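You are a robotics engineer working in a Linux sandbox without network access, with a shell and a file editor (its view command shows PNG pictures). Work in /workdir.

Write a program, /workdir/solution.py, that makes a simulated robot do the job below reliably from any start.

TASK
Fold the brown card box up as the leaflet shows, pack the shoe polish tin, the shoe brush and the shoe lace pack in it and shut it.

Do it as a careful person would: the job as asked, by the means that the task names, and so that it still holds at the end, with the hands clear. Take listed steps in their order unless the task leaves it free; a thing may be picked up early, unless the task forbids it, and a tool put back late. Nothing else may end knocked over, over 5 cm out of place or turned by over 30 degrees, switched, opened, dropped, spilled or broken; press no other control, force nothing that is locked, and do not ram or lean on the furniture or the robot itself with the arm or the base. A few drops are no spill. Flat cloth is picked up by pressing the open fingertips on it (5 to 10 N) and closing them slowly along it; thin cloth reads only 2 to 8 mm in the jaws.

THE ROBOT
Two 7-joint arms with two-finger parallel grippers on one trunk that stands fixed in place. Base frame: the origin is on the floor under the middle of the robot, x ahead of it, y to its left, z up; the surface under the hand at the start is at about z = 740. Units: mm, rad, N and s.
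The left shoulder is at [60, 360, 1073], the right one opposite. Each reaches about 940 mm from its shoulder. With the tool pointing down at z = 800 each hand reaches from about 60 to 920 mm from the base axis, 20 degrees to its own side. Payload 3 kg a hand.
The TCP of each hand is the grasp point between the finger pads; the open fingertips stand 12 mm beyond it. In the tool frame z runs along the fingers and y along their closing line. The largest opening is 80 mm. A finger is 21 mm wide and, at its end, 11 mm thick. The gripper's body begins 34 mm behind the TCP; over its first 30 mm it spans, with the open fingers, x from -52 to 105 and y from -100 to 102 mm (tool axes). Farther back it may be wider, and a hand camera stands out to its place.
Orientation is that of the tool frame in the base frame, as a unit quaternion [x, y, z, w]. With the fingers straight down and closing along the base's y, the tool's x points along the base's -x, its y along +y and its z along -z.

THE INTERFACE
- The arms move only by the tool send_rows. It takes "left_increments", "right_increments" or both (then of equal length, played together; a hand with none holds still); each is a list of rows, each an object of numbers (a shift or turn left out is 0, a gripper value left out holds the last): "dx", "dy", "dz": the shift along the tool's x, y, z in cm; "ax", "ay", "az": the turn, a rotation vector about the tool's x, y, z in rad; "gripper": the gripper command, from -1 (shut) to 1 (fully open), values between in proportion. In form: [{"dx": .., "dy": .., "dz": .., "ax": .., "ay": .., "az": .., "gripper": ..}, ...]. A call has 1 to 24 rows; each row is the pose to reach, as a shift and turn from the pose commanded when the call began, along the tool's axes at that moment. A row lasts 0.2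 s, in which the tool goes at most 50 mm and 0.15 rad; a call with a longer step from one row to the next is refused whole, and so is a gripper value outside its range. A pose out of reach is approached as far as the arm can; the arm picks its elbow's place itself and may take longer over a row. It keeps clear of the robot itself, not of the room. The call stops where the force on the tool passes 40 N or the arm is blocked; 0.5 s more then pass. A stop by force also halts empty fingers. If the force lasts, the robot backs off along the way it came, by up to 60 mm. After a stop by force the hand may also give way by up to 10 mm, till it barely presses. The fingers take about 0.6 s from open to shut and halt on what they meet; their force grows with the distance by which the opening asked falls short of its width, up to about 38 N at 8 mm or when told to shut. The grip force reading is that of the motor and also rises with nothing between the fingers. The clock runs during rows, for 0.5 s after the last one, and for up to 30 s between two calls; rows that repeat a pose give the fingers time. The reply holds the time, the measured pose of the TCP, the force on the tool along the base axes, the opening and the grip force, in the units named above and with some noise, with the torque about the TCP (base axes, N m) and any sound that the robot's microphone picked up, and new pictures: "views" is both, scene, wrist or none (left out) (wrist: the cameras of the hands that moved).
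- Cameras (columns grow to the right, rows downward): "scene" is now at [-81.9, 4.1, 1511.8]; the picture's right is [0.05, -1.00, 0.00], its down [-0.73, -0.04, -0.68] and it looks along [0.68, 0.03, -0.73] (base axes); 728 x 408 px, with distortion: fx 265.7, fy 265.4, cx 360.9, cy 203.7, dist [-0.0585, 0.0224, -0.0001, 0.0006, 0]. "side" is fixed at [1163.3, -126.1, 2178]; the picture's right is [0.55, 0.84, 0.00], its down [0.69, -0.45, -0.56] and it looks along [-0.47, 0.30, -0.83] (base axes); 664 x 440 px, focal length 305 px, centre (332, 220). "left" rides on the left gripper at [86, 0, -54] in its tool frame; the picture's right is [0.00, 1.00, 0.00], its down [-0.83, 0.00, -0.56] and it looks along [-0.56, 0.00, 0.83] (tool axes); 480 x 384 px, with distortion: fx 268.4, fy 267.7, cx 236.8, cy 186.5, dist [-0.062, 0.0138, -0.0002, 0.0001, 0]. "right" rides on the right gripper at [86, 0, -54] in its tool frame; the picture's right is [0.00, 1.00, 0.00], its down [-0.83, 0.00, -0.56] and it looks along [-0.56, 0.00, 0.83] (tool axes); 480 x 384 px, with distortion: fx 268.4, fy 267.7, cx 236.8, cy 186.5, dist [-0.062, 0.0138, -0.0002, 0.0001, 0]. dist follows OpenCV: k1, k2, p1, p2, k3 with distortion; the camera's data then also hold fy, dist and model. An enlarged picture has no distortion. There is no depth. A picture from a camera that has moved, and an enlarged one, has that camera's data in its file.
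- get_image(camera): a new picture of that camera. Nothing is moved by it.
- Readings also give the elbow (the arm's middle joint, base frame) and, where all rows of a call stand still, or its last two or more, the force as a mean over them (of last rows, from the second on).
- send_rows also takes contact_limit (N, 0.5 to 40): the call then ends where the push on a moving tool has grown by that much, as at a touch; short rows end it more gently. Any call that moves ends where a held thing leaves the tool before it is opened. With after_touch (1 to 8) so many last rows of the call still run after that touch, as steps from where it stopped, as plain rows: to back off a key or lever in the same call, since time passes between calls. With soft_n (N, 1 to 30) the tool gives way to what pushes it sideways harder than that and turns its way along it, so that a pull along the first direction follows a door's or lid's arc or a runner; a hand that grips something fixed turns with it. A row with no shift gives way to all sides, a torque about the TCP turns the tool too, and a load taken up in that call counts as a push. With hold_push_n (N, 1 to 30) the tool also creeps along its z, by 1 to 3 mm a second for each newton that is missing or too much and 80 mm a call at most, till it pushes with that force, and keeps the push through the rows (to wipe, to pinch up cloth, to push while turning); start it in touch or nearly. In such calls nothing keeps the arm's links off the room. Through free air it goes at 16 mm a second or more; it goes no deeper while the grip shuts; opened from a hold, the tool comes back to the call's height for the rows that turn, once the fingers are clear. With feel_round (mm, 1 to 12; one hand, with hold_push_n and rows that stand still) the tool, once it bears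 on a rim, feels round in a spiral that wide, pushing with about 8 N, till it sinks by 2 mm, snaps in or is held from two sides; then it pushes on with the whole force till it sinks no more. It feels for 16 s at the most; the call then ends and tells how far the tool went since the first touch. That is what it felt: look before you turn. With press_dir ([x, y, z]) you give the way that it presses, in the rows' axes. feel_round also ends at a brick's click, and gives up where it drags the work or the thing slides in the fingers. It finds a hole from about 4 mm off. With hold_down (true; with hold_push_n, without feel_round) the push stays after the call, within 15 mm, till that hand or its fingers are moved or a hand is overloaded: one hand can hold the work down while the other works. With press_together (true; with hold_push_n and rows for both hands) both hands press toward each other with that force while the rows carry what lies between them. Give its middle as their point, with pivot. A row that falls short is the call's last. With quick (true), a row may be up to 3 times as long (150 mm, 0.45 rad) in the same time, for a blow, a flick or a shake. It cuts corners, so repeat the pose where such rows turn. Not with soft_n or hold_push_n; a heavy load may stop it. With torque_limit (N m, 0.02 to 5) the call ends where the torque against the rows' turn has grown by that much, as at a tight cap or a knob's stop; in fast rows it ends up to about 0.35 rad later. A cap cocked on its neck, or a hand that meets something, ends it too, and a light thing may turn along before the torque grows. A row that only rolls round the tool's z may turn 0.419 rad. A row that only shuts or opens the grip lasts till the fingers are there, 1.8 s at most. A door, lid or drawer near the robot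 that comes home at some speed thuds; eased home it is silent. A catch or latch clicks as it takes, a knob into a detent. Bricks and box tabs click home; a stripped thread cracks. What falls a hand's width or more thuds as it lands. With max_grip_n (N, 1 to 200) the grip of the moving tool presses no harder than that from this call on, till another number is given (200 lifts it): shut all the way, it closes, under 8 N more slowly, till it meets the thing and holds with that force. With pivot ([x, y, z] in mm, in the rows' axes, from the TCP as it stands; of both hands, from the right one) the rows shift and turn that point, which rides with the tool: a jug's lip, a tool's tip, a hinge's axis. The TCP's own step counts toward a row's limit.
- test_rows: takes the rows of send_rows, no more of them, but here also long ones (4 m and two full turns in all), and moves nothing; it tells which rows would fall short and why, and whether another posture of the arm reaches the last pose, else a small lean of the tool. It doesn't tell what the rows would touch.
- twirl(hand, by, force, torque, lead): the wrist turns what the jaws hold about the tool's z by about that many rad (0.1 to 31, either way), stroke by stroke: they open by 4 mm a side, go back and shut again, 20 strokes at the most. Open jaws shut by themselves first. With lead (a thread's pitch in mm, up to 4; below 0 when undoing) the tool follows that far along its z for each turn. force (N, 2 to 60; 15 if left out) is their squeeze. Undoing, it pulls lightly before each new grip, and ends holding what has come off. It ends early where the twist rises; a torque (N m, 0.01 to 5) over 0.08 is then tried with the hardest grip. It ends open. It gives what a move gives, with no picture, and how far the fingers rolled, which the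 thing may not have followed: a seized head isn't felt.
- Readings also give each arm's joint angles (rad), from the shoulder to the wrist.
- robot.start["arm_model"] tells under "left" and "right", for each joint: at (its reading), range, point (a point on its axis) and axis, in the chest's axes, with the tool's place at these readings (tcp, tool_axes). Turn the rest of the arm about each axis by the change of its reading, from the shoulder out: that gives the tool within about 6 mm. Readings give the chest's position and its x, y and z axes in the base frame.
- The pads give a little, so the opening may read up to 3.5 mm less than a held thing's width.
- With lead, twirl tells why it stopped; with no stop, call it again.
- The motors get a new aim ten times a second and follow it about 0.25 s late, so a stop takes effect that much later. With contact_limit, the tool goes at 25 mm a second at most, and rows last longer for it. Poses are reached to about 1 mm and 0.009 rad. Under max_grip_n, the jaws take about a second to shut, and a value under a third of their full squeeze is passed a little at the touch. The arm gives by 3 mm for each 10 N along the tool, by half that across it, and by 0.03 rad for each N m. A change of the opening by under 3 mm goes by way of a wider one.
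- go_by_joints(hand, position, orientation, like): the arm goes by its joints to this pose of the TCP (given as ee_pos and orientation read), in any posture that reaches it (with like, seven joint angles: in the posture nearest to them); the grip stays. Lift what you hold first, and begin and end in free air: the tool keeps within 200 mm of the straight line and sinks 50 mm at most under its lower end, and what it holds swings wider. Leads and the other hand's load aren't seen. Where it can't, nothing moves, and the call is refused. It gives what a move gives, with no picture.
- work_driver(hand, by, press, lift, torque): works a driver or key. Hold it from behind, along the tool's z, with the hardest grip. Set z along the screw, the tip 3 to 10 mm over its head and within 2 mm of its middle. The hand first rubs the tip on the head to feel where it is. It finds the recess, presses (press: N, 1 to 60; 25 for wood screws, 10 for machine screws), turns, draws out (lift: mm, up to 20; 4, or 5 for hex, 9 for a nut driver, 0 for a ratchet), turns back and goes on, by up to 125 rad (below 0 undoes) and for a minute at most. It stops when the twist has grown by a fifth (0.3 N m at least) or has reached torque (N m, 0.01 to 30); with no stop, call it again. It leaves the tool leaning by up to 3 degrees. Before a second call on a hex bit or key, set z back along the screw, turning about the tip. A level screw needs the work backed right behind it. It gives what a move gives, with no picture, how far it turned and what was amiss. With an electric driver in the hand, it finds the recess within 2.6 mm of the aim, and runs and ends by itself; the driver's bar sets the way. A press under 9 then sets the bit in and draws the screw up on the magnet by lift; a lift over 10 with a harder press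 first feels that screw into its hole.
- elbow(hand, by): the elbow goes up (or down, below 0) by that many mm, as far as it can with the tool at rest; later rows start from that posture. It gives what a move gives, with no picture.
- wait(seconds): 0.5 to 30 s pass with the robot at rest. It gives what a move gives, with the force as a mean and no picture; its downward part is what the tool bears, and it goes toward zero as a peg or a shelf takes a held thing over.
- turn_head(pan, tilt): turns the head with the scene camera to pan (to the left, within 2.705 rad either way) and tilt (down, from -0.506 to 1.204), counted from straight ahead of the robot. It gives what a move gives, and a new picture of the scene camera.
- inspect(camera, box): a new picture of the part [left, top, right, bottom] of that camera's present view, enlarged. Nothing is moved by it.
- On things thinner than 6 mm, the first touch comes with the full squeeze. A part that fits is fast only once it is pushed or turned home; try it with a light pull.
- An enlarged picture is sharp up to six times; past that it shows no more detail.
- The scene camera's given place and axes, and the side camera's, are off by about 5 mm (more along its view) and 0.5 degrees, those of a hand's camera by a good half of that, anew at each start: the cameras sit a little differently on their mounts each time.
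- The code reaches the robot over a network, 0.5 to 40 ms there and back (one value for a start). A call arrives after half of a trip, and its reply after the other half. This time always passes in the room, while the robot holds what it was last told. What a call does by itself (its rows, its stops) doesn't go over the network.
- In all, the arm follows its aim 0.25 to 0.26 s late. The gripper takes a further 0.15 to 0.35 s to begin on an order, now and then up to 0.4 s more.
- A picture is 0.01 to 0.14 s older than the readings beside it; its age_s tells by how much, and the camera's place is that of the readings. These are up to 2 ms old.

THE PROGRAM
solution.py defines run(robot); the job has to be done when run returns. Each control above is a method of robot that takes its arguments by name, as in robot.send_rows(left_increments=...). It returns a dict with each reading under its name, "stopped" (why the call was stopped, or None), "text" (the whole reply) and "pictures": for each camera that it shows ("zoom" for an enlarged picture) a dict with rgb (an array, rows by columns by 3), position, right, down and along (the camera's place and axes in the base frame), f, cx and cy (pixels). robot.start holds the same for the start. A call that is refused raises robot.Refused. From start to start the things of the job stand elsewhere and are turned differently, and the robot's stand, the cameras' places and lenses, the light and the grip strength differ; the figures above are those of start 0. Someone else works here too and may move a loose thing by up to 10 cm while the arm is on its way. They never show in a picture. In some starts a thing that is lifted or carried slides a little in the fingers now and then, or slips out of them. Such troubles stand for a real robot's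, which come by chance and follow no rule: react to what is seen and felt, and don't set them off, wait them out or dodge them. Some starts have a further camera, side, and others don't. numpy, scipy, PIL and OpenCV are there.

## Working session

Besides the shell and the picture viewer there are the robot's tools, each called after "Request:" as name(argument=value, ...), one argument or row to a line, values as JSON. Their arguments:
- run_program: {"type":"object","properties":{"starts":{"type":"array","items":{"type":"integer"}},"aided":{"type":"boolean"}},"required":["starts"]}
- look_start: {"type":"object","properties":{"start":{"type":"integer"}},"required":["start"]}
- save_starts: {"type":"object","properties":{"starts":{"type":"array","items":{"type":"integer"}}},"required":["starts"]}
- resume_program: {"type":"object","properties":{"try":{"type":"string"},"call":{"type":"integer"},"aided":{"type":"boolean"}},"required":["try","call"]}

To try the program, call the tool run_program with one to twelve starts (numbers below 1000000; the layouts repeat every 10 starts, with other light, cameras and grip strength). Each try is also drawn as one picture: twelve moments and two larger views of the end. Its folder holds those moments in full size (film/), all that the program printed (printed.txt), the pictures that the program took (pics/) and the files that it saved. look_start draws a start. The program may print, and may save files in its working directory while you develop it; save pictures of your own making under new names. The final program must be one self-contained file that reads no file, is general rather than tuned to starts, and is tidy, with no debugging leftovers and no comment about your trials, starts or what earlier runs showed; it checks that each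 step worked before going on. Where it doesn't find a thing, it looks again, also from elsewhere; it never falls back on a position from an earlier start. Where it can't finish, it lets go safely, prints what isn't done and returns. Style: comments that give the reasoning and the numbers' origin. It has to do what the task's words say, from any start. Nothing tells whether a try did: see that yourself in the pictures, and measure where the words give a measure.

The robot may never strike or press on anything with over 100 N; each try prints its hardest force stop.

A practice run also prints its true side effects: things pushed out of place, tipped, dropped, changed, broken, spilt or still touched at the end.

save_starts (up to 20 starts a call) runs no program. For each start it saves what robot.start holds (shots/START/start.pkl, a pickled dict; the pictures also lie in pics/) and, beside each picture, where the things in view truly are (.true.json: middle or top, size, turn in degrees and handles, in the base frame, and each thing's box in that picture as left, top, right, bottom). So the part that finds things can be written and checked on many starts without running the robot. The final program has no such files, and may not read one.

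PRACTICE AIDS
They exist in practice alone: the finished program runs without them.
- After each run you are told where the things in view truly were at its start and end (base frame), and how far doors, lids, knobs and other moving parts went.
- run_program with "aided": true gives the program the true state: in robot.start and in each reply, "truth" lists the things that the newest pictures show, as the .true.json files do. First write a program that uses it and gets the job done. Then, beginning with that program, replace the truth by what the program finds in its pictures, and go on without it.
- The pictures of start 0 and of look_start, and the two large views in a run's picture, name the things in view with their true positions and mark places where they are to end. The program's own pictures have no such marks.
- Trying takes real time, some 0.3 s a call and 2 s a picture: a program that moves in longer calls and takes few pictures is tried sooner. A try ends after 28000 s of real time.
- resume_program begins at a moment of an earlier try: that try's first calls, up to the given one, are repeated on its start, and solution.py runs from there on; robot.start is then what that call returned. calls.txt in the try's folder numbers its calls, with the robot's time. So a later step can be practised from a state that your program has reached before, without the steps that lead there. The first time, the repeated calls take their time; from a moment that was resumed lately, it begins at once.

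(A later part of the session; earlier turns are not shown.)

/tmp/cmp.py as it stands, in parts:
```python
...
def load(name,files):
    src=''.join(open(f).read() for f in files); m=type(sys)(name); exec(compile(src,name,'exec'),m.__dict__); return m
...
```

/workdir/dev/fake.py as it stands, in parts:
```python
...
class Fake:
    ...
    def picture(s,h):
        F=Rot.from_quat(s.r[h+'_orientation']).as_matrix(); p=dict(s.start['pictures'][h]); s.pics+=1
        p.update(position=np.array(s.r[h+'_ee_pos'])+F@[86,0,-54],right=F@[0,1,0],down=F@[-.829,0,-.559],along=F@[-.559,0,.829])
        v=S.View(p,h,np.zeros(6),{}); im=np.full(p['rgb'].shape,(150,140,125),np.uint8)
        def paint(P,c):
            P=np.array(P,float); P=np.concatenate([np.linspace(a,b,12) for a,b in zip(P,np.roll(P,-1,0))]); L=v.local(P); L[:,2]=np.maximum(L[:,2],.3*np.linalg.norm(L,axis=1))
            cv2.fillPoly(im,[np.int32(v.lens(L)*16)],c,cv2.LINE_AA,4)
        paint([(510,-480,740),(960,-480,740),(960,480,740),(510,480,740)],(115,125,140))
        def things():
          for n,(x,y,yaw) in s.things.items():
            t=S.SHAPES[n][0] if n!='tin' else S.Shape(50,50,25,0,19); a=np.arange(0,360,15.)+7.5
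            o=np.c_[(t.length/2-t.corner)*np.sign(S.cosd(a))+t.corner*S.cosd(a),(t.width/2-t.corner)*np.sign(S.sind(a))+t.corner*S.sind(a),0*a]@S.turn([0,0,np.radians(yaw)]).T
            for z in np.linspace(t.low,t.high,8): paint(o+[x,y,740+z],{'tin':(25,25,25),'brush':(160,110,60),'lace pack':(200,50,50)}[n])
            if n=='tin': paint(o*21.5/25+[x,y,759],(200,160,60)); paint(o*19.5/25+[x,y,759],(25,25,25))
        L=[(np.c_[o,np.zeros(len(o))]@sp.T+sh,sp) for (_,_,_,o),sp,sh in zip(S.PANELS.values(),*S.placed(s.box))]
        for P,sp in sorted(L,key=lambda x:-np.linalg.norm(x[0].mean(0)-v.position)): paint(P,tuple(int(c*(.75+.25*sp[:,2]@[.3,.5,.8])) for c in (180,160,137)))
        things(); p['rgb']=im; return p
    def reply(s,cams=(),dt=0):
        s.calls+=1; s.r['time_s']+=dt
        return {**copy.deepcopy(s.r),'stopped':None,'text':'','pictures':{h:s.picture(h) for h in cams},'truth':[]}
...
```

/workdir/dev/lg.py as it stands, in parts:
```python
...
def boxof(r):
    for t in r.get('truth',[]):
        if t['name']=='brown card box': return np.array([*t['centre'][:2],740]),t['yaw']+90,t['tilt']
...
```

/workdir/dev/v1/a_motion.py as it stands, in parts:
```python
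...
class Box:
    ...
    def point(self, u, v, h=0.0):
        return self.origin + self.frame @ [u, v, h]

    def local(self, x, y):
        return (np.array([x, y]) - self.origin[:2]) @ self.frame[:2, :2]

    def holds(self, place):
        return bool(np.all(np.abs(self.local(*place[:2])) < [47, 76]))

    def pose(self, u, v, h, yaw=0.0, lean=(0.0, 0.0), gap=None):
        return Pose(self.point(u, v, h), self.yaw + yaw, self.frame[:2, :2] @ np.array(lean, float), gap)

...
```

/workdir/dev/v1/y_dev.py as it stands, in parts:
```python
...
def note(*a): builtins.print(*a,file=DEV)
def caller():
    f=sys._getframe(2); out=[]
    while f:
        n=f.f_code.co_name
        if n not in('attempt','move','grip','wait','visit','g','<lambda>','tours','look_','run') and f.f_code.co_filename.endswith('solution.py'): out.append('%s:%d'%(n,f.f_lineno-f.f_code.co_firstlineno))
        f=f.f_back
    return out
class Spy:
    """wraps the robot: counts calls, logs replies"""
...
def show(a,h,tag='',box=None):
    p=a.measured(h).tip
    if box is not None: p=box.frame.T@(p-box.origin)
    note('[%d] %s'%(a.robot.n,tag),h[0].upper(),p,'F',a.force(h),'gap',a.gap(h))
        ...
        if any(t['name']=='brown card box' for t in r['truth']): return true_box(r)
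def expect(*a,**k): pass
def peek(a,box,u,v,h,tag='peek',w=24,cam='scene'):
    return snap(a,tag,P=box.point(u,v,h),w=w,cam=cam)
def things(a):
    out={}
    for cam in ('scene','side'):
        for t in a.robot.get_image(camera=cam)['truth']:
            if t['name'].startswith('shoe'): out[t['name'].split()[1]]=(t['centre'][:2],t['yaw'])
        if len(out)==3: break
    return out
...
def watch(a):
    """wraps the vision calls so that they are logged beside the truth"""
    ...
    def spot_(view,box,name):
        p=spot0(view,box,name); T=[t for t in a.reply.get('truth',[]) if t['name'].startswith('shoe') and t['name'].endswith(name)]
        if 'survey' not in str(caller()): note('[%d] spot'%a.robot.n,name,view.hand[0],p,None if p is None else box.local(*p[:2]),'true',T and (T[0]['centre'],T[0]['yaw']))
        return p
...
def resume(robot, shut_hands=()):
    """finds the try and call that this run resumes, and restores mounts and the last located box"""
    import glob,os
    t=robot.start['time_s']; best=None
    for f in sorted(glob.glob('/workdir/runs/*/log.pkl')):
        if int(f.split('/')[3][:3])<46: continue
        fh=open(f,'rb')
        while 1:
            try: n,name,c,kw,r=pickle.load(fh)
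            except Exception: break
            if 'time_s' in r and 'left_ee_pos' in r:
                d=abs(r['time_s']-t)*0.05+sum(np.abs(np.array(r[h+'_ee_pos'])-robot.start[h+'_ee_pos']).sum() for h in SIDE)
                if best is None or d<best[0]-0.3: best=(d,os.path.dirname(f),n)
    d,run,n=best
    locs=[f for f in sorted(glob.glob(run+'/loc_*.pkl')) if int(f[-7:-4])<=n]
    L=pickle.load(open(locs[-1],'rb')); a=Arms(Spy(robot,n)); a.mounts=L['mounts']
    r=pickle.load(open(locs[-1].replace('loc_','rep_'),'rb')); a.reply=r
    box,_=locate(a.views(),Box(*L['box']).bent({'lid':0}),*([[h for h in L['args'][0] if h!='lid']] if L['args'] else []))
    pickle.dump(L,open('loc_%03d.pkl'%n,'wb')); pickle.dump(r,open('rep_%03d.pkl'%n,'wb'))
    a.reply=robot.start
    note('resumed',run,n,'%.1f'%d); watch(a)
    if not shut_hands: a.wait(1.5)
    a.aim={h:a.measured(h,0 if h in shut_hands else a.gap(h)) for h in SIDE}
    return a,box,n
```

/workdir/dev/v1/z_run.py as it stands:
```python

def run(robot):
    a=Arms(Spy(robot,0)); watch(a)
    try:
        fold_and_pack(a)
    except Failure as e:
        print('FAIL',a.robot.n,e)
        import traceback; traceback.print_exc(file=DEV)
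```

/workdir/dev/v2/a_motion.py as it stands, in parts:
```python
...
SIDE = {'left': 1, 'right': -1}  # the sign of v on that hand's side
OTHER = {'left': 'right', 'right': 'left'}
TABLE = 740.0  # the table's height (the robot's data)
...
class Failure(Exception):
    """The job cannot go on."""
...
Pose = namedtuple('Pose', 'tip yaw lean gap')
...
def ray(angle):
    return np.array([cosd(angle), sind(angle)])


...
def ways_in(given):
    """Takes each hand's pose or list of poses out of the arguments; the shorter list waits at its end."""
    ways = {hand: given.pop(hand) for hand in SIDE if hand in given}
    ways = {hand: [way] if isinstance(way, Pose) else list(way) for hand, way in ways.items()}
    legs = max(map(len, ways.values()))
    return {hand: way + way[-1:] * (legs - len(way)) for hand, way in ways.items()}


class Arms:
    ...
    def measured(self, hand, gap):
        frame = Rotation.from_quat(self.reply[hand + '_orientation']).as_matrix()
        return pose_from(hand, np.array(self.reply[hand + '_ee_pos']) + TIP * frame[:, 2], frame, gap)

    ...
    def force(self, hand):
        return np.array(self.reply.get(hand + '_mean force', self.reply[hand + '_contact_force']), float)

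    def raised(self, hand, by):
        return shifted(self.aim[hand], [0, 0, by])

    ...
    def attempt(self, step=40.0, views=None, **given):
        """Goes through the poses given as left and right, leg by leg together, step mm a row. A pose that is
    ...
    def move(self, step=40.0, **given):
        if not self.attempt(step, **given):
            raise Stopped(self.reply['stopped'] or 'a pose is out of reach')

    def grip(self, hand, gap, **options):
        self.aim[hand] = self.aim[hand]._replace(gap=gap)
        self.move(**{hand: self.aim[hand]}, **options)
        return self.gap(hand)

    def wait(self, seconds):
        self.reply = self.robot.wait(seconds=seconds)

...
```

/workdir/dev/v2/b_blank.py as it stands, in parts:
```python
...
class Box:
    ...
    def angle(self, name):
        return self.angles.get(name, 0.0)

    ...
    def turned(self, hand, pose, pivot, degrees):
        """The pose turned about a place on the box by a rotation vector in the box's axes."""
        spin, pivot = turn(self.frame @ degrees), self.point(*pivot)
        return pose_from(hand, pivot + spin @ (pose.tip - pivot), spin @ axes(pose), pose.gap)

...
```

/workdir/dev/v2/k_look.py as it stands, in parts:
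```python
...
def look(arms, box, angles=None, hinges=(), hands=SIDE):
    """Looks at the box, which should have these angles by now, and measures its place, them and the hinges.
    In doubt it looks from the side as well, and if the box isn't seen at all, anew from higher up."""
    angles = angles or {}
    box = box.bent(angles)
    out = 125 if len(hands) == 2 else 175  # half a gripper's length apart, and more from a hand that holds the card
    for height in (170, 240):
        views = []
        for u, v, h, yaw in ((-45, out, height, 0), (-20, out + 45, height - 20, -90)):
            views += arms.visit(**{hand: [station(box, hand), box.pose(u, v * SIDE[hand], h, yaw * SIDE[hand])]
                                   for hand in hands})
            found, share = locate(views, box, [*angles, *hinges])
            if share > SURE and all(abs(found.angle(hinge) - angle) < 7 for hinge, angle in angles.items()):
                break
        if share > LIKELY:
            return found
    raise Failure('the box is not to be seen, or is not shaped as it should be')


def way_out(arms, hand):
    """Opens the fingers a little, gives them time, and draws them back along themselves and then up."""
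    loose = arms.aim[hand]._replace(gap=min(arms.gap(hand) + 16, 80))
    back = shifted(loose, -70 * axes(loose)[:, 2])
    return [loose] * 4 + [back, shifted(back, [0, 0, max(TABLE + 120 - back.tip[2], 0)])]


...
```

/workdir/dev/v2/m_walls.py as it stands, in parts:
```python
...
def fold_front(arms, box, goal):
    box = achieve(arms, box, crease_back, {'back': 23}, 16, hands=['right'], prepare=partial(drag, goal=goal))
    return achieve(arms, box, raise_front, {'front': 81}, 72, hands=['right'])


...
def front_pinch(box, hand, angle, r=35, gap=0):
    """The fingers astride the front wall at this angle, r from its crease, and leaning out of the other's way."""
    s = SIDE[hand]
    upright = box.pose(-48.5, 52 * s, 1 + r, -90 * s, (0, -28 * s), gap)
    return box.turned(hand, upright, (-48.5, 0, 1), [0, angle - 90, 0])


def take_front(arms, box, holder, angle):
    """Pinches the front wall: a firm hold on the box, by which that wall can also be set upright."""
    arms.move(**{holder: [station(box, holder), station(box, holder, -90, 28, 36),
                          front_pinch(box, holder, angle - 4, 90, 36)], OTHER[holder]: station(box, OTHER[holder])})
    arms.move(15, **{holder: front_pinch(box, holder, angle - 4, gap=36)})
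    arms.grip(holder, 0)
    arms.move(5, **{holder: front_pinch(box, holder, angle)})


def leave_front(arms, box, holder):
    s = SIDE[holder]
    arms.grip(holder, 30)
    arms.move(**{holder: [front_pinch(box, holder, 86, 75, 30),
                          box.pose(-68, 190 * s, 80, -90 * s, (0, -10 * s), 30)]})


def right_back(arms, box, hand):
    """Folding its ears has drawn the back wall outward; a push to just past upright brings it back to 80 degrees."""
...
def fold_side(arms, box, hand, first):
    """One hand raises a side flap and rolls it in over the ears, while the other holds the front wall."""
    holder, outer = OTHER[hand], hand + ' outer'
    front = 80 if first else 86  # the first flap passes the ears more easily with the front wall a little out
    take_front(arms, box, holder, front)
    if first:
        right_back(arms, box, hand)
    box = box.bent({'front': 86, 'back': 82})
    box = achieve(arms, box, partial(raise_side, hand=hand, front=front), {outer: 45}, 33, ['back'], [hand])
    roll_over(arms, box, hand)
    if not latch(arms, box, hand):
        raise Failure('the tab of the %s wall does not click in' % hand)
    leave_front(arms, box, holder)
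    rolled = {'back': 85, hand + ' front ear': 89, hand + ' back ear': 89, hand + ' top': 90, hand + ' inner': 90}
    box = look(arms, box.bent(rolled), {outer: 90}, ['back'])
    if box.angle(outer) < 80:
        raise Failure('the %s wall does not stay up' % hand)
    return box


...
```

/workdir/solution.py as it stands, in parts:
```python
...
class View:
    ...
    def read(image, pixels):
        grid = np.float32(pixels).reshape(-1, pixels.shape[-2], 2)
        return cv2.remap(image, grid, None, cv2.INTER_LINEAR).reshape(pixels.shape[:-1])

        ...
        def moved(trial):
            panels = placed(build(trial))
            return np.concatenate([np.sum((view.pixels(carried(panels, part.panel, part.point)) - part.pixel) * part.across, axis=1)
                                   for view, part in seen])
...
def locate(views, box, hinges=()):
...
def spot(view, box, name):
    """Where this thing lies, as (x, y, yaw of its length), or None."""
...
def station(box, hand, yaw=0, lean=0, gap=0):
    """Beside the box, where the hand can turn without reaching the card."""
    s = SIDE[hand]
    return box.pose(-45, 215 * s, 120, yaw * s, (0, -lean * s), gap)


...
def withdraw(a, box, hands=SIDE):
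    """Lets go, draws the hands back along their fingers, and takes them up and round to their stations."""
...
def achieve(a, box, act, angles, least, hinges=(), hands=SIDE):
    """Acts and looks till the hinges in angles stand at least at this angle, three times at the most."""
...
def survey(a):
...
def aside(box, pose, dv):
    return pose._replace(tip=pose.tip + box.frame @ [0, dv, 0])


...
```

```bash
cd /workdir/dev/v2
python3 - <<'E'
s=open('m_walls.py').read()
s=s.replace('''def take_front(arms, box, holder, angle):
    """Pinches the front wall: a firm hold on the box, by which that wall can also be set upright."""
    arms.move(**{holder: [station(box, holder), station(box, holder, -90, 28, 36),
                          front_pinch(box, holder, angle - 4, 90, 36)], OTHER[holder]: station(box, OTHER[holder])})
    arms.move(15, **{holder: front_pinch(box, holder, angle - 4, gap=36)})
    arms.grip(holder, 0)
    arms.move(5, **{holder: front_pinch(box, holder, angle)})
''','''def take_front(arms, box, holder, angle=86):
    """Pinches the front wall: a firm hold on the box, by which that wall can also be set upright."""
    arms.move(**{holder: [station(box, holder), station(box, holder, -90, 28, 36),
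                          front_pinch(box, holder, angle, 90, 36)], OTHER[holder]: station(box, OTHER[holder])})
    arms.move(15, **{holder: front_pinch(box, holder, angle, gap=36)})
    arms.grip(holder, 0)
''')
s=s.replace('''    take_front(arms, box, holder, front)
    if first:
        right_back(arms, box, hand)
''','''    take_front(arms, box, holder, 76 if first else 86)
    if first:
        arms.move(5, **{holder: front_pinch(box, holder, front)})
        right_back(arms, box, hand)
''')
open('m_walls.py','w').write(s)
E
cat > p_pack.py <<'E'


# --------------------------------------------------------------------------------------------------------- packing

# Each thing's length and width, its berth (u, v), the fingertips' height over its underside, and their height as
# they let go. The fingers' roots reach the side walls with the pads at v = +-46, so the two narrow things go in
# first and are pushed apart for the tin. Its fingers stop just above them (25), 16 mm from the floor.
Thing = namedtuple('Thing', 'length width u v grip release')
THINGS = {'lace pack': Thing(60, 30, 0, -31, 8, 11.5),
          'brush': Thing(80, 26, 2, 31, 9, 12.5),
          'tin': Thing(50, 50, -3, 2, 10, 28.5)}
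ROOM = 195  # a thing nearer to the box's middle than this would bring the gripper's body down on the side wall


def find(arms, box, name):
    """Where the thing is: by the newest pictures, else from over the box, else from over each side of the table."""
    def tours():
        yield arms.views()
        for u, v, h, yaw in ((-45, 125, 170, 0), (0, 300, 200, 0), (130, 260, 200, -90)):
            yield arms.visit(**{hand: [station(box, hand), box.pose(u, v * s, h, yaw * s, gap=80)]
                                for hand, s in SIDE.items()})
    for views in tours():
        for view in views:
            place = spot(view, box, name)
            if place is not None:
                return place
    raise Failure('the %s is not to be seen' % name)


def slide(arms, box, by):
    """Takes the box by its front wall and slides it this far to the left."""
    holder, goal = 'left' if by > 0 else 'right', Box(box.point(0, by), box.yaw, box.angles)
    take_front(arms, box, holder)
    arms.move(10, **{holder: front_pinch(goal, holder, 86)})
    leave_front(arms, goal, holder)
    return look(arms, goal)


def make_room(arms, box, hand):
    """Puts the shut fingers between the things in the box and opens them, to 58 mm outside."""
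    def at(h, gap=0):
        return box.pose(-4, THINGS['tin'].v, h, 0, (0, -3 * SIDE[hand]), gap)
    arms.move(**{hand: [at(100), at(75)]})
    arms.move(15, **{hand: at(34)})
    if arms.attempt(5, contact_limit=5, **{hand: at(13)}):
        arms.move(**{hand: [at(13, gap) for gap in (6, 12, 18, 24, 30, 36, 36, 36, 36)]})
        arms.grip(hand, 20)
    arms.move(**{hand: [at(75, 20), at(100, 80)]})


def pick(arms, box, hand, name, place):
    """Grips the thing across its width, after a look from close by in case it has been moved. The hand goes into
    the box at u = -3, clear of the lid, so it takes the thing as far off its middle as the berth is from there."""
    s, thing = SIDE[hand], THINGS[name]

    def over(h, gap):
        yaw = box.yaw if name == 'tin' else (place[2] + 90 + 60 * s) % 180 - 90 - 60 * s
        return Pose(np.r_[place[:2] - (3 + thing.u) * ray(yaw), TABLE + h], yaw, np.zeros(2), gap)
    arms.move(**{hand: station(box, hand, gap=80)})
    for _ in range(4):
        place, before = spot(arms.visit(**{hand: over(70, 80)})[0], box, name), place
        if place is None or abs(box.local(place)[1]) < ROOM - 10:
            return False
        if np.linalg.norm(place[:2] - before[:2]) < 10:
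            break
    arms.move(15, **{hand: over(32, thing.width + 20)})
    if arms.attempt(5, contact_limit=5, **{hand: over(thing.grip, thing.width + 20)}):
        if arms.grip(hand, 0, max_grip_n=20) > thing.width - 12:  # a thing on its side is up to 12 narrower
            return True
    arms.grip(hand, thing.width + 20, max_grip_n=200)
    arms.move(**{hand: arms.raised(hand, 60)})
    return False


def put_in(arms, box, hand, name):
    """Carries the thing low over the table, so that it can't fall far, lifts it over the wall and sets it down.
    If it has slid in the fingers and meets a wall, it is tried 6 mm to either side, and at last taken back."""
    s, thing = SIDE[hand], THINGS[name]

    def at(h, u=-3):
        # The lean keeps the gripper's body, which is lower on the side of the other arm, off the far wall.
        return box.pose(u, thing.v, h, 0, (0, -3 * s if thing.v * s < 25 else 0))

    def carry(step, way, **options):
        """Tells whether the thing is still held."""
        arms.attempt(step, **{hand: way}, **options)
        return arms.gap(hand) > thing.width - 12 and not arms.lost_hold()
    way = [arms.aim[hand], arms.raised(hand, 34), box.pose(-8, 205 * s, 43), box.pose(-8, 205 * s, 85), at(85)]
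    held = carry(25, way[1:])
    for u in (-3, 3, -9):
        held = held and carry(12, [at(75, u), at(70, u)]) and carry(5, at(thing.release, u), contact_limit=5)
        if not held or arms.aim[hand].tip[2] < TABLE + 45:
            break
    else:
        if carry(25, way[:0:-1]):
            carry(5, way[0], contact_limit=5)
    arms.grip(hand, thing.width + 8)
    arms.move(20, max_grip_n=200, **{hand: arms.raised(hand, TABLE + 100 - arms.aim[hand].tip[2])})


def fetch(arms, box, name, place):
    """One go at bringing the thing into the box, which ends with a new picture of it."""
    v = box.local(place)[1]
    hand = 'left' if v > 0 else 'right'
    s, other = SIDE[hand], OTHER[hand]
    if abs(v) < ROOM:
        return slide(arms, box, v - (ROOM + 10) * s)
    try:
        arms.move(**{hand: station(box, hand), other: [station(box, other), box.aside(station(box, other), -45 * s)]})
        if name == 'tin':
            make_room(arms, box, hand)
        if not pick(arms, box, hand, name, place):
            return look(arms, box)
        put_in(arms, box, hand, name)
        found, share = locate(arms.visit(**{hand: arms.aim[hand]._replace(gap=80)}), box)
        if share > SURE:
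            return found
    except Stopped:
        withdraw(arms, box)
    return look(arms, box)


def pack(arms, box, name):
    for _ in range(7):
        place = find(arms, box, name)
        if box.holds(place):
            return box
        box = fetch(arms, box, name, place)
    raise Failure('the %s does not get into the box' % name)
E
cat > r_lid.py <<'E'


# ------------------------------------------------------------------------------------------------------------- lid

OPEN = 84  # the lid and the back wall stand at this angle once the side walls are in
HINGE = np.array([54.0, 53.2])  # (u, h) of the lid's crease then: the back wall's 52.5 mm at that angle


def on_lid(box, hand, along, pad, v, yaw, lean, gap):
    """A pose in the open lid's axes: along it from its crease, with the front pad this far before it."""
    s = SIDE[hand]
    upright = box.pose(HINGE[0] - pad + gap / 2, v * s, HINGE[1] + along, yaw * s, (0, -lean * s), gap)
    return box.turned(hand, upright, (HINGE[0], 0, HINGE[1]), [0, 90 - OPEN, 0])


def at_wing(box, hand, along, pad, out, gap=80):
    """From the side, astride the wing, with the fingertips this far out from its crease."""
    return on_lid(box, hand, along, pad, 73 + out, 90, 76, gap)


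def at_tuck(box, hand, pad, out, gap):
    """From above, astride the tuck flap, with the fingertips this far above its crease."""
    return on_lid(box, hand, 95 + out, pad, 0, -90, 0, gap)


def way_to_wing(box, hand):
    s = SIDE[hand]
    return [station(box, hand), box.pose(-45, 230 * s, 120, 90 * s, (0, -30 * s), 80), at_wing(box, hand, 60, -22, 92)]


def way_to_tuck(box, hand):
    s = SIDE[hand]
    return [station(box, hand), box.pose(-45, 210 * s, 170, gap=50), box.pose(0, 160 * s, 215, -90 * s, gap=50),
            at_tuck(box, hand, 25, 65, 50)]


def fold_wing(arms, box, hand, along, gap):
    """While the other hand holds the tuck flap, the rear finger pushes the wing round its crease, and the jaws then
    shut to this gap on wing and lid: at 150 to 165 degrees, for a wing that rests square and finds its own way in."""
    at, holder = partial(at_wing, box, hand), OTHER[hand]
    arms.move(**{holder: way_to_tuck(box, holder), hand: way_to_wing(box, hand)})
    arms.move(20, **{holder: at_tuck(box, holder, 25, 15, 50)})
    arms.grip(holder, 0)
    arms.move(20, **{hand: at(60, -20, 29)})
    arms.move(8, **{hand: [at(60, 2, 28), at(60, 16, 20), at(60, 24, 6), at(along, 24, -9), at(along, 20, -19)]})
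    arms.move(5, **{hand: [at(along, 20, -19, 28)] + [at(along, gap - 1, -19, gap)] * 4})


def leave_wing(arms, box, hand, along):
    at = partial(at_wing, box, hand)
    arms.move(5, **{hand: [at(along, 50, -19)] * 3})
    arms.move(25, **{hand: [at(60, 50, 20), at(60, 30, 92)]})


def turn_left_wing_in(arms, box):
    fold_wing(arms, box, 'left', 60, 8.5)
    leave_wing(arms, box, 'left', 60)
    arms.grip('right', 50)
    arms.move(right=way_to_tuck(box, 'right')[::-1], left=way_to_wing(box, 'left')[::-1])


def fold_left_wing(arms, box):
    box = look(arms, box, hinges=['back'])
    if abs(box.origin[1]) > 45:  # slid aside for a thing: back to where both hands reach the lid
        box = slide(arms, box, -box.origin[1])
    return achieve(arms, box, turn_left_wing_in, {'left wing': 90}, 76, ['back'])


# The tuck flap clears the front wall only if it is bent by over 100 degrees, and it holds the lid shut only by its
# spring against that wall. So it is not overbent to stay, but kept at about 118 degrees between the jaws, which stand
# this far apart with one pad on the flap and the other on the lid, until its edge is behind the wall.
WEDGE = 37.0
# The rear pad's way as the lid comes down: the lid's angle, u of its crease (the back wall comes upright first),
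# the pad's distance along the lid and behind it, and the hand's forward lean. The hand turns less than the lid, so
# that its front finger is drawn up the flap ahead of the wall, and at the end the rear finger bears on the lid.
CARRY = np.array([(84, 54, 89, 6, -6), (105, 49.3, 70, 2.8, -9), (115, 47, 61, 1, -6), (122, 47, 56.5, 1, 0),
                  (155, 47, 56, 1, 31), (163, 47, 58, 1, 17), (170, 47, 58, 1, 8), (180, 47, 58, 1, -10)])


def fold_tuck(arms, box):
    """The left hand breaks the flap's crease by turning its pinch, then takes it round with the rear finger."""
    at = partial(at_tuck, box, 'left')
    u, h = HINGE + 95 * ray(OPEN)

    def bent(pose, angle):
        return box.turned('left', pose, (u, 0, h), [0, -angle, 0])
    arms.move(10, left=[bent(at(0, 15, 0), angle) for angle in (20, 40, 65, 65, 65, 65, 38)])
    arms.grip('left', 20)
    arms.move(left=[bent(at(10, 55, 20), 35), at(14, 58, 60)])
    arms.move(6, left=[at(16, 36, 60), at(20, 22, 60), at(28, 8, 60), at(31, -6, 60)])
    arms.move(3, left=at(31, -6, WEDGE))


def carrying(box, angle):
    hinge, along, behind, lean = (np.interp(angle, CARRY[:, 0], column) for column in CARRY.T[1:])
    u, h = [hinge, HINGE[1]] + along * ray(angle) + behind * ray(angle - 90) - WEDGE / 2 * ray(lean)
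    return box.pose(u, 0, h, -90, (lean, 0), WEDGE)


def carry_lid(arms, box, step, angles, **options):
    """The flap is meant to slide out of the jaws on the way, so a stop for that is no reason to give up."""
    way = [carrying(box, angle) for angle in angles]
    return (arms.attempt(step, left=way, **options)
            or arms.lost_hold() and arms.attempt(step, left=way[-1], **options))


def side_look(arms, box, angles, hinges=(), hand='right'):
    """From the side, the one place from where the lid's angle shows well and the other hand hides nothing."""
    return locate(arms.visit(**{hand: at_wing(box, hand, 60, 30, 92)}), box.bent(angles), hinges)


def recentred(arms, box, angles):
    """Nothing holds the box now, and the jaws may have slid it along u. Gives the box shifted by as much, at the
    left hand's place; its yaw stays, since the hand must not twist on the lid."""
    found, share = side_look(arms, box, angles)
    slid = box.local(found.point(HINGE[0], found.local(arms.aim['left'].tip)[1]))[0] - HINGE[0]
    return Box(box.point(slid if share > LIKELY else 0, 0), box.yaw, box.angles)


def press_lid(arms):
    """Presses the lid home with 5 N and holds it while its crease sets; then the hand leaves, slowly at first."""
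    for _ in range(4):
        arms.move(1, left=[arms.raised('left', -2)] * 6)
        if arms.force('left')[2] > 5:
            break
    arms.wait(4)
    arms.move(4, left=arms.raised('left', 40))
    arms.move(left=arms.raised('left', 60))


def is_shut(arms, box):
    """Looks from the right, and in doubt from the left. A shut lid is bent by about 90 degrees."""
    shut = {'right wing': 89, 'tuck': 88, 'back': 90, 'lid': 90}
    arms.move(left=box.pose(-20, 215, 150, -45))
    found, share = side_look(arms, box, shut, ['lid'])
    if share < SURE:
        arms.move(left=way_to_wing(box, 'left'))
        found, share = max((found, share), side_look(arms, box, shut, ['lid'], 'left'), key=lambda fit: fit[1])
    return share > 0.75 and found.angle('lid') > 80


def shut_lid(arms, box):
    """The right hand keeps its wing pinched, which holds the lid, while the left one folds the tuck flap."""
    fold_wing(arms, box, 'right', 40, 13)
    fold_tuck(arms, box)
    leave_wing(arms, box, 'right', 40)
    box = recentred(arms, box, {'right wing': 89, 'tuck': 100})
    if not carry_lid(arms, box, 6, (95, 105, 115)):
        raise Failure('the lid does not come forward')
    box = recentred(arms, box, {'right wing': 89, 'tuck': 116, 'back': 91, 'lid': 25})
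    # The flap's edge passes the wall's top at about 150 degrees. If it lands on the wall, it is not forced.
    if not (carry_lid(arms, box, 6, (122, 135, 146)) and carry_lid(arms, box, 4, [156], contact_limit=5)
            and carry_lid(arms, box, 4, (163, 170)) and carry_lid(arms, box, 3, [180])):
        raise Failure('the tuck flap or a wing does not go in')
    press_lid(arms)
    if not is_shut(arms, box):
        raise Failure('the lid is not seen to be shut')
    return box


# --------------------------------------------------------------------------------------------------------- the job

def start_folding(arms, _):
    return fold_front(arms, *survey(arms))


STEPS = [('fold up the front wall', start_folding), ('fold up the back wall', fold_back),
         ('turn the four ears in', fold_ears), ('raise and roll in the side walls', fold_sides),
         *[('pack the ' + name, partial(pack, name=name)) for name in THINGS],
         ('fold in the left wing', fold_left_wing), ('fold in the right wing and the tuck flap, shut the lid', shut_lid)]


def let_go(arms):
    """Sets down what a hand still carries, and takes the hands off the card, one after the other."""
    for hand in SIDE:
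        try:
            if arms.aim[hand].gap == 0 and arms.gap(hand) > 12:
                arms.attempt(5, contact_limit=5, **{hand: arms.raised(hand, TABLE + 8 - arms.aim[hand].tip[2])})
            arms.attempt(15, max_grip_n=200, **{hand: way_out(arms, hand)})
        except arms.robot.Refused as refusal:
            print('The %s hand cannot withdraw: %s' % (hand, refusal))


def run(robot):
    arms, box = Arms(robot), None
    for number, (_, step) in enumerate(STEPS):
        try:
            box = step(arms, box)
        except (Failure, robot.Refused) as trouble:
            let_go(arms)
            print('Stopped: %s. Not done: %s.' % (trouble, '; '.join(task for task, _ in STEPS[number:])))
            return
    print('The box is folded, packed and shut.')
E
python3 - <<'E'
s=open('a_motion.py').read()
s=s.replace('''    def raised(self, hand, by):''','''    def lost_hold(self):
        return 'left the tool' in (self.reply['stopped'] or '')

    def raised(self, hand, by):''')
open('a_motion.py','w').write(s)
# dev wrapper
s=open('../v1/y_dev.py').read()
s=s.replace("box.local(*p[:2])","box.local(p)").replace("def expect(*a,**k): pass\n","").replace("p=a.measured(h).tip","p=a.measured(h,0).tip")
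s=s.replace("note('[%d] spot'%a.robot.n,name,view.hand[0],p,","note('[%d] spot'%a.robot.n,name,p,")
s=s.replace("if int(f.split('/')[3][:3])<46","if int(f.split('/')[3][:3])<60")
s=s.replace("'look_','run')","'look_','run','run0','locate_','spot_')")
open('y_dev.py','w').write('\n\n'+s)
open('z_run.py','w').write('''
run0=run
Arms0=Arms
def Arms(robot):
    a=Arms0(robot); watch(a); return a
def run(robot):
    run0(Spy(robot,0))
''')
E
cd /workdir; cp dev/v2/z_run.py dev/z_run_full.py
cat > dev/mk.sh <<'E'
#!/bin/sh
# dev build (with logging); "sh dev/mk.sh final" leaves the logging out
cd /workdir
if [ "$1" = final ]; then cat dev/v2/[a-x]_*.py > solution.py; else cat dev/v2/[a-z]_*.py > solution.py; fi
python3 -m py_compile solution.py
E
cat > dev/fake_hooks.py <<'E'
drag0,look0,put0=S.drag,S.look,S.put_in
def drag(a,box,goal):
    v0=a.visit; n=[0]
    def visit(*k,**kw):
        n[0]+=1
        if n[0]==2: f.box=goal
        return v0(*k,**kw)
    a.visit=visit; out=drag0(a,box,goal); a.visit=v0; return out
def look(a,box,angles=None,*k,**kw):
    f.box=S.Box(box.origin,box.yaw,box.bent(angles or {}).angles); return look0(a,box,angles,*k,**kw).bent(angles or {})
def put(a,box,hand,name):
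    T=S.THINGS[name]; f.things[name]=[*f.box.point(T.u,T.v)[:2],f.box.yaw]; return put0(a,box,hand,name)
S.drag,S.look,S.put_in=drag,look,put
A0=getattr(S,'Arms0',S.Arms)
g0=A0.gap
def gap(a,hand):
    return 48 if sys._getframe(2).f_code.co_name in('pick','put_in') else g0(a,hand)
A0.gap=gap
r0=S.latch
S.latch=lambda *k: r0(*k) or True
sl0=S.side_look
def sl(a,box,angles,*k,**kw):
    f.box=f.box.bent(angles); return sl0(a,box,angles,*k,**kw)
S.side_look=sl
E
sed -i 's/S\.WIDTH/S.THINGS/; s/S\.placed(s\.box)/s.box.panels()/; s/S\.turn(\[0,0,np.radians(yaw)\])/S.turn([0,0,yaw])/' dev/fake.py
sh dev/mk.sh; time python3 dev/fake.py 0 2>&1 | cut -c1-150 | tail -40; awk 'length>120{print FILENAME": "FNR}' dev/v2/[a-x]_*.py
```

```text
Traceback (most recent call last):
  File "/workdir/dev/fake.py", line 53, in <module>
    S.run(f); print('calls',f.calls,'pictures',f.pics,'time',f.r['time_s'])
    ~~~~~^^^
  File "/workdir/solution.py", line 1549, in run
    run0(Spy(robot,0))
    ~~~~^^^^^^^^^^^^^^
  File "/workdir/solution.py", line 1404, in run
    box = step(arms, box)
  File "/workdir/solution.py", line 1380, in start_folding
    return fold_front(arms, *survey(arms))
                             ~~~~~~^^^^^^
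  File "/workdir/solution.py", line 700, in survey
    along = arms.visit(**{hand: stand.pose(-40, 130 * s, 190) for hand, s in SIDE.items()})
  File "/workdir/solution.py", line 182, in visit
    self.move(step, 'wrist', **{hand: way + way[-1:] * 2 for hand, way in ways_in(given).items()})
    ~~~~~~~~~^^^^^^^^^^^^^^^^^^^^^^^^^^^^^^^^^^^^^^^^^^^^^^^^^^^^^^^^^^^^^^^^^^^^^^^^^^^^^^^^^^^^^
TypeError: Arms.move() takes from 1 to 2 positional arguments but 3 were given
dev/v2/r_lid.py: 170
real	0m4.298s
user	0m3.071s
sys	0m0.960s
```

```bash
cd /workdir; python3 - <<'E'
s=open('dev/v2/a_motion.py').read()
s=s.replace('''self.move(step, 'wrist', **{hand: way + way[-1:] * 2 for hand, way in ways_in(given).items()})''','''self.move(step, views='wrist', **{hand: way + way[-1:] * 2 for hand, way in ways_in(given).items()})''')
open('dev/v2/a_motion.py','w').write(s)
s=open('dev/v2/r_lid.py').read()
s=s.replace('''         ('fold in the left wing', fold_left_wing), ('fold in the right wing and the tuck flap, shut the lid', shut_lid)]''','''         ('fold in the left wing', fold_left_wing),
         ('fold in the right wing and the tuck flap, and shut the lid', shut_lid)]''')
open('dev/v2/r_lid.py','w').write(s)
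E
sh dev/mk.sh; wc dev/v2/*.py; time python3 dev/fake.py 0 2>&1 | cut -c1-150 | tail -40
```

```text
  183  1126  8262 dev/v2/a_motion.py
   83   496  3903 dev/v2/b_blank.py
  361  2733 19973 dev/v2/c_vision.py
  117   937  6266 dev/v2/k_look.py
  343  2402 17036 dev/v2/m_walls.py
  129   844  5968 dev/v2/p_pack.py
  194  1324  9250 dev/v2/r_lid.py
  133   553  7337 dev/v2/y_dev.py
    7    11   116 dev/v2/z_run.py
 1550 10426 78111 total
[3] t9 ['drag:11', 'achieve:3'] 0.2s box [659.   35.2] y-37.0 q0.99
[9] t20 ['drag:11', 'achieve:3'] 1.0s box [583.4  19.9] y0.0 q0.88
[20] t44 ['look:11', 'achieve:8'] 1.1s box [583.6  19.7] y-0.1 q0.70 bW=23(?)
[21] t48 ['look:11', 'achieve:8'] 2.0s box [582.9  19.9] y0.1 q0.74 bW=23(?)
[32] t70 ['look:11', 'achieve:8'] 0.6s box [582.7  19.6] y0.1 q0.97 fW=81(?) bW=23(?)
[54] t122 ['look:11', 'achieve:8'] 2.3s box [582.7  19.6] y0.1 q0.97 fW=81(?) bW=81(?)
[77] t173 ['look:11', 'achieve:8'] 3.7s box [582.7  19.7] y0.1 q0.97 fW=80(?) bW=81(?) RfE=87(?) RbE=89(?)
[100] t224 ['look:11', 'achieve:8'] 3.5s box [582.7  19.8] y0.1 q0.96 fW=80(?) bW=81(?) LfE=88(?) LbE=89(?) RfE=88(?) RbE=88(?)
[118] t259 ['look:11', 'achieve:8'] 1.0s box [582.6  19.7] y0.1 q0.96 fW=86(?) bW=82(?) LfE=88(?) LbE=88(?) RfE=88(?) RbE=88(?) RoW=45(?)
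[163] t359 ['look:11', 'fold_side:15'] 2.4s box [582.5  19.7] y0.1 q0.91 fW=86(?) bW=85(?) LfE=88(?) LbE=88(?) RfE=89(?) RbE=89(?) RoW=91(?) RWt=90(?)
[176] t384 ['look:11', 'achieve:8'] 1.0s box [582.5  19.9] y0.1 q0.97 fW=86(?) bW=82(?) LfE=88(?) LbE=88(?) LoW=45(?) RfE=89(?) RbE=89(?) RoW=90(?) RW
[221] t485 ['look:11', 'fold_side:15'] 2.5s box [582.4  20.1] y0.1 q0.84 fW=86(?) bW=85(?) LfE=89(?) LbE=89(?) LoW=90(?) LWt=90(?) LiW=90(?) RfE=89(?)
[221] spot lace pack None None true []
[221] spot lace pack [ 737.8 -251.    88. ] [ 155.  -271.4] true []
[224] spot lace pack [ 735.7 -247.6   88. ] [ 152.9 -268. ] true []
[233] t506 ['fetch:14', 'pack:5'] 0.7s box [582.9  20.5] y0.1 q0.76 fW=86(?) bW=85(?) LfE=89(?) LbE=89(?) LoW=90(?) LWt=90(?) LiW=90(?) RfE=89(?) RbE=
[234] t508 ['look:11', 'fetch:19'] 0.3s box [582.3  20.2] y0.1 q0.84 fW=86(?) bW=85(?) LfE=89(?) LbE=89(?) LoW=90(?) LWt=90(?) LiW=90(?) RfE=89(?) RbE
[234] spot lace pack [583.9 -12.2   0. ] [  1.5 -32.4] true []
[234] spot brush None None true []
[234] spot brush [ 642.1 -268.   126. ] [  59.3 -288.3] true []
[237] spot brush [ 639.5 -266.5  126. ] [  56.8 -286.9] true []
[247] t532 ['fetch:14', 'pack:5'] 0.7s box [582.8  20.3] y0.2 q0.75 fW=86(?) bW=85(?) LfE=89(?) LbE=89(?) LoW=90(?) LWt=90(?) LiW=90(?) RfE=89(?) RbE=
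[248] t535 ['look:11', 'fetch:19'] 0.3s box [582.2  20.3] y0.1 q0.84 fW=86(?) bW=85(?) LfE=89(?) LbE=89(?) LoW=90(?) LWt=90(?) LiW=90(?) RfE=89(?) RbE
[248] spot brush [585.4  50.8   0. ] [ 3.2 30.5] true []
[248] spot tin [605. 291.   0.] [ 23.2 270.6] true []
[257] spot tin [605. 292.   0.] [ 23.2 271.6] true []
[266] t562 ['fetch:14', 'pack:5'] 0.7s box [582.8  19.4] y0.2 q0.74 fW=86(?) bW=85(?) LfE=89(?) LbE=89(?) LoW=90(?) LWt=90(?) LiW=90(?) RfE=89(?) RbE=
[267] t564 ['look:11', 'fetch:19'] 0.3s box [582.1  20.4] y0.1 q0.84 fW=86(?) bW=85(?) LfE=89(?) LbE=89(?) LoW=90(?) LWt=90(?) LiW=90(?) RfE=89(?) RbE
[267] spot tin None None true []
[267] spot tin [579.  22.   0.] [-3.1  1.6] true []
[268] t567 ['look:11', 'fold_left_wing:1'] 1.3s box [582.   20.5] y0.1 q0.84 fW=86(?) bW=84(?) LfE=89(?) LbE=89(?) LoW=90(?) LWt=90(?) LiW=90(?) RfE=8
[280] t593 ['look:11', 'achieve:8'] 2.3s box [581.9  20.6] y0.1 q0.85 fW=86(?) bW=84(?) LfE=89(?) LbE=89(?) LoW=90(?) LWt=90(?) LiW=90(?) LLidw=76(?) 
[281] t597 ['look:11', 'achieve:8'] 5.0s box [581.9  20.6] y0.0 q0.85 fW=86(?) bW=85(?) LfE=89(?) LbE=89(?) LoW=90(?) LWt=90(?) LiW=90(?) LLidw=74(?) 
[296] t630 ['side_look:2', 'recentred:3'] 0.8s box [583.3  20. ] y0.2 q0.58 fW=86(?) bW=85(?) tuck=100(?) LfE=89(?) LbE=89(?) LoW=90(?) LWt=90(?) LiW=
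[298] t634 ['side_look:2', 'recentred:3'] 0.7s box [583.  20.] y-0.1 q0.68 fW=86(?) bW=91(?) Lid=25(?) tuck=116(?) LfE=89(?) LbE=89(?) LoW=90(?) LWt=9
[311] t658 ['side_look:2', 'is_shut:4'] 1.9s box [583.   20.2] y-0.0 q0.55 fW=86(?) bW=90(?) Lid=86(?) tuck=88(?) LfE=89(?) LbE=89(?) LoW=90(?) LWt=90
[314] t665 ['side_look:2', 'is_shut:7'] 1.7s box [583.   20.6] y0.2 q0.56 fW=86(?) bW=90(?) Lid=86(?) tuck=88(?) LfE=89(?) LbE=89(?) LoW=90(?) LWt=90(
Stopped: the lid is not seen to be shut. Not done: fold in the right wing and the tuck flap, and shut the lid.
calls 316 pictures 47 time 669.8999999999997
real	0m56.377s
user	0m52.671s
sys	0m2.862s
```

```bash
cd /workdir; sh dev/mk.sh final; cat > /tmp/t2.py <<'E'
import sys,pickle,glob,numpy as np
sys.path.insert(0,'/workdir'); sys.path.insert(0,'/workdir/dev'); import solution as S, lg
np.set_printoptions(precision=1,suppress=True,linewidth=200)
class R: pass
for run in ['051_start9','052_start0','052_start2','052_start4','052_start5','052_start7']:
    L=lg.load(run); locs=sorted(glob.glob('runs/%s/loc_*.pkl'%run))
    for n,name,c,kw,r in L:
        if c and c[0].startswith('put_in') and kw.get('views'):
            loc=pickle.load(open([f for f in locs if int(f[-7:-4])<=n][-1],'rb')); rr=R(); rr.start=pickle.load(open('runs/%s/rep_%03d.pkl'%(run,n),'rb'))
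            a=S.Arms(rr); a.mounts=loc['mounts']; V=a.views()
            ang={'front':86,'back':84}
            for h in S.SIDE: ang.update({h+' '+k:90 for k in('front ear','back ear','outer','top','inner')})
            b,s=S.locate(V,S.Box(*loc['box'][:2],ang)); t=lg.boxof(r)
            sp=[S.spot(V[0],b,k) for k in S.THINGS]
            print(run,n,'q%.2f'%s,b.origin[:2]-t[0][:2] if t else None,[None if p is None else b.local(p) for p in sp],'true',[b.local(np.array(x['centre'])) for k in S.THINGS for x in r['truth'] if x['name'].endswith(k)])
E
python3 /tmp/t2.py | sed 's/array//g'; sh dev/mk.sh
```

```text
051_start9 170 q0.83 [-0.2  0.5] [([  0.7, -30.6]), None, None] true [([ -2.5, -31.5]), ([  17.3, -363. ]), ([ 40.8, 304.7])]
051_start9 185 q0.89 [0.2 0.6] [([  0.9, -32. ]), ([ 4.7, 32.8]), None] true [([ -2.8, -31.5]), ([ 0.4, 31.4]), ([ 39.9, 304.7])]
051_start9 204 q0.75 [1.1 1. ] [([  1.9, -46.1]), ([ 4.4, 52.4]), ([-2.2, -3. ])] true [([ -2.2, -46. ]), ([-0., 50.]), ([-4.2, -3.9])]
052_start0 182 q0.81 [-0.2 -0.5] [([  0.4, -30.5]), None, None] true [([ -2.8, -30.5]), ([  48.7, -288.4]), ([ 11.7, 271.5])]
052_start0 196 q0.93 [0.1 0.2] [None, ([ 5.6, 33.1]), None] true [([ -2.9, -30.2]), ([ 0.8, 32.8]), ([ 12. , 270.9])]
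052_start0 215 q0.78 [1.1 0.2] [None, ([ 6.5, 49.6]), ([-1.1, -3.2])] true [([ -3.5, -47.2]), ([-0.6, 47.8]), ([-3.1, -3.2])]
052_start2 178 q0.73 [-0.6 -0.8] [([  0.6, -30.5]), None, None] true [([ -3.2, -29.1]), ([   9.3, -316.6]), ([ 85. , 318.5])]
052_start2 192 q0.90 [-0.9 -0.5] [([ -0.1, -31.6]), ([ 5.3, 32.2]), None] true [([ -2.9, -29.4]), ([-0.1, 32.6]), ([ 85.1, 318.2])]
052_start2 211 q0.93 [-0.8 -0.2] [None, ([ 5.6, 50.5]), ([-2.3, -1.7])] true [([ -2.9, -47.7]), ([-1.5, 49.3]), ([-2.3, -1.7])]
052_start4 177 q0.83 [0.6 0.3] [([  3.3, -28.6]), None, None] true [([ -1. , -28.3]), ([  16.6, -284.5]), ([ 60., 298.])]
052_start4 191 q0.92 [ 0.2 -0.2] [([  3.3, -30.4]), ([ 5.8, 30.8]), None] true [([ -0.6, -27.8]), ([ 0.5, 31.2]), ([ 60.8, 298.4])]
052_start4 210 q0.78 [0.4 0.1] [([  3.1, -43.2]), ([ 8. , 50.8]), ([-2.5, -1.9])] true [([ -0.8, -42.1]), ([ 0.4, 49. ]), ([-3.6, -2.9])]
052_start5 176 q0.82 [1.1 0.3] [([  1.2, -31.4]), None, None] true [([ -3.2, -31.2]), ([  11.1, -302.9]), ([ 79.8, 301. ])]
052_start5 190 q0.91 [1.1 0.5] [([  1.4, -32.9]), ([ 6. , 31.5]), None] true [([ -3.3, -31.4]), ([ 0. , 30.5]), ([ 80.2, 300.7])]
052_start5 209 q0.84 [0.9 0.7] [None, ([ 7.2, 48.6]), ([ 0.1, -0.7])] true [([ -2.6, -46.7]), ([ 0.9, 46.3]), ([-1.9, -1.7])]
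052_start7 174 q0.84 [0.2 0.6] [([  0.2, -30.6]), None, None] true [([ -2.8, -30.6]), ([  25.4, -321.2]), ([ 84.3, 319.7])]
052_start7 188 q0.93 [0.3 0.1] [([  0.3, -32. ]), ([ 5. , 32.1]), None] true [([ -2.9, -31. ]), ([-0.6, 32. ]), ([ 83.8, 319.2])]
052_start7 207 q0.92 [0.2 0.2] [None, ([ 6.1, 53.4]), ([-1.2,  1.8])] true [([ -3.2, -45.1]), ([-1.1, 51.8]), ([-2.2,  1.9])]
```

```bash
cd /workdir; python3 - <<'E'
s=open('dev/v2/p_pack.py').read()
s=s.replace('''        if share > SURE:
            return found
    except''','''        if share > LIKELY:
            return found
    except''')
open('dev/v2/p_pack.py','w').write(s)
E
sh dev/mk.sh
```

```text
(no output)
```

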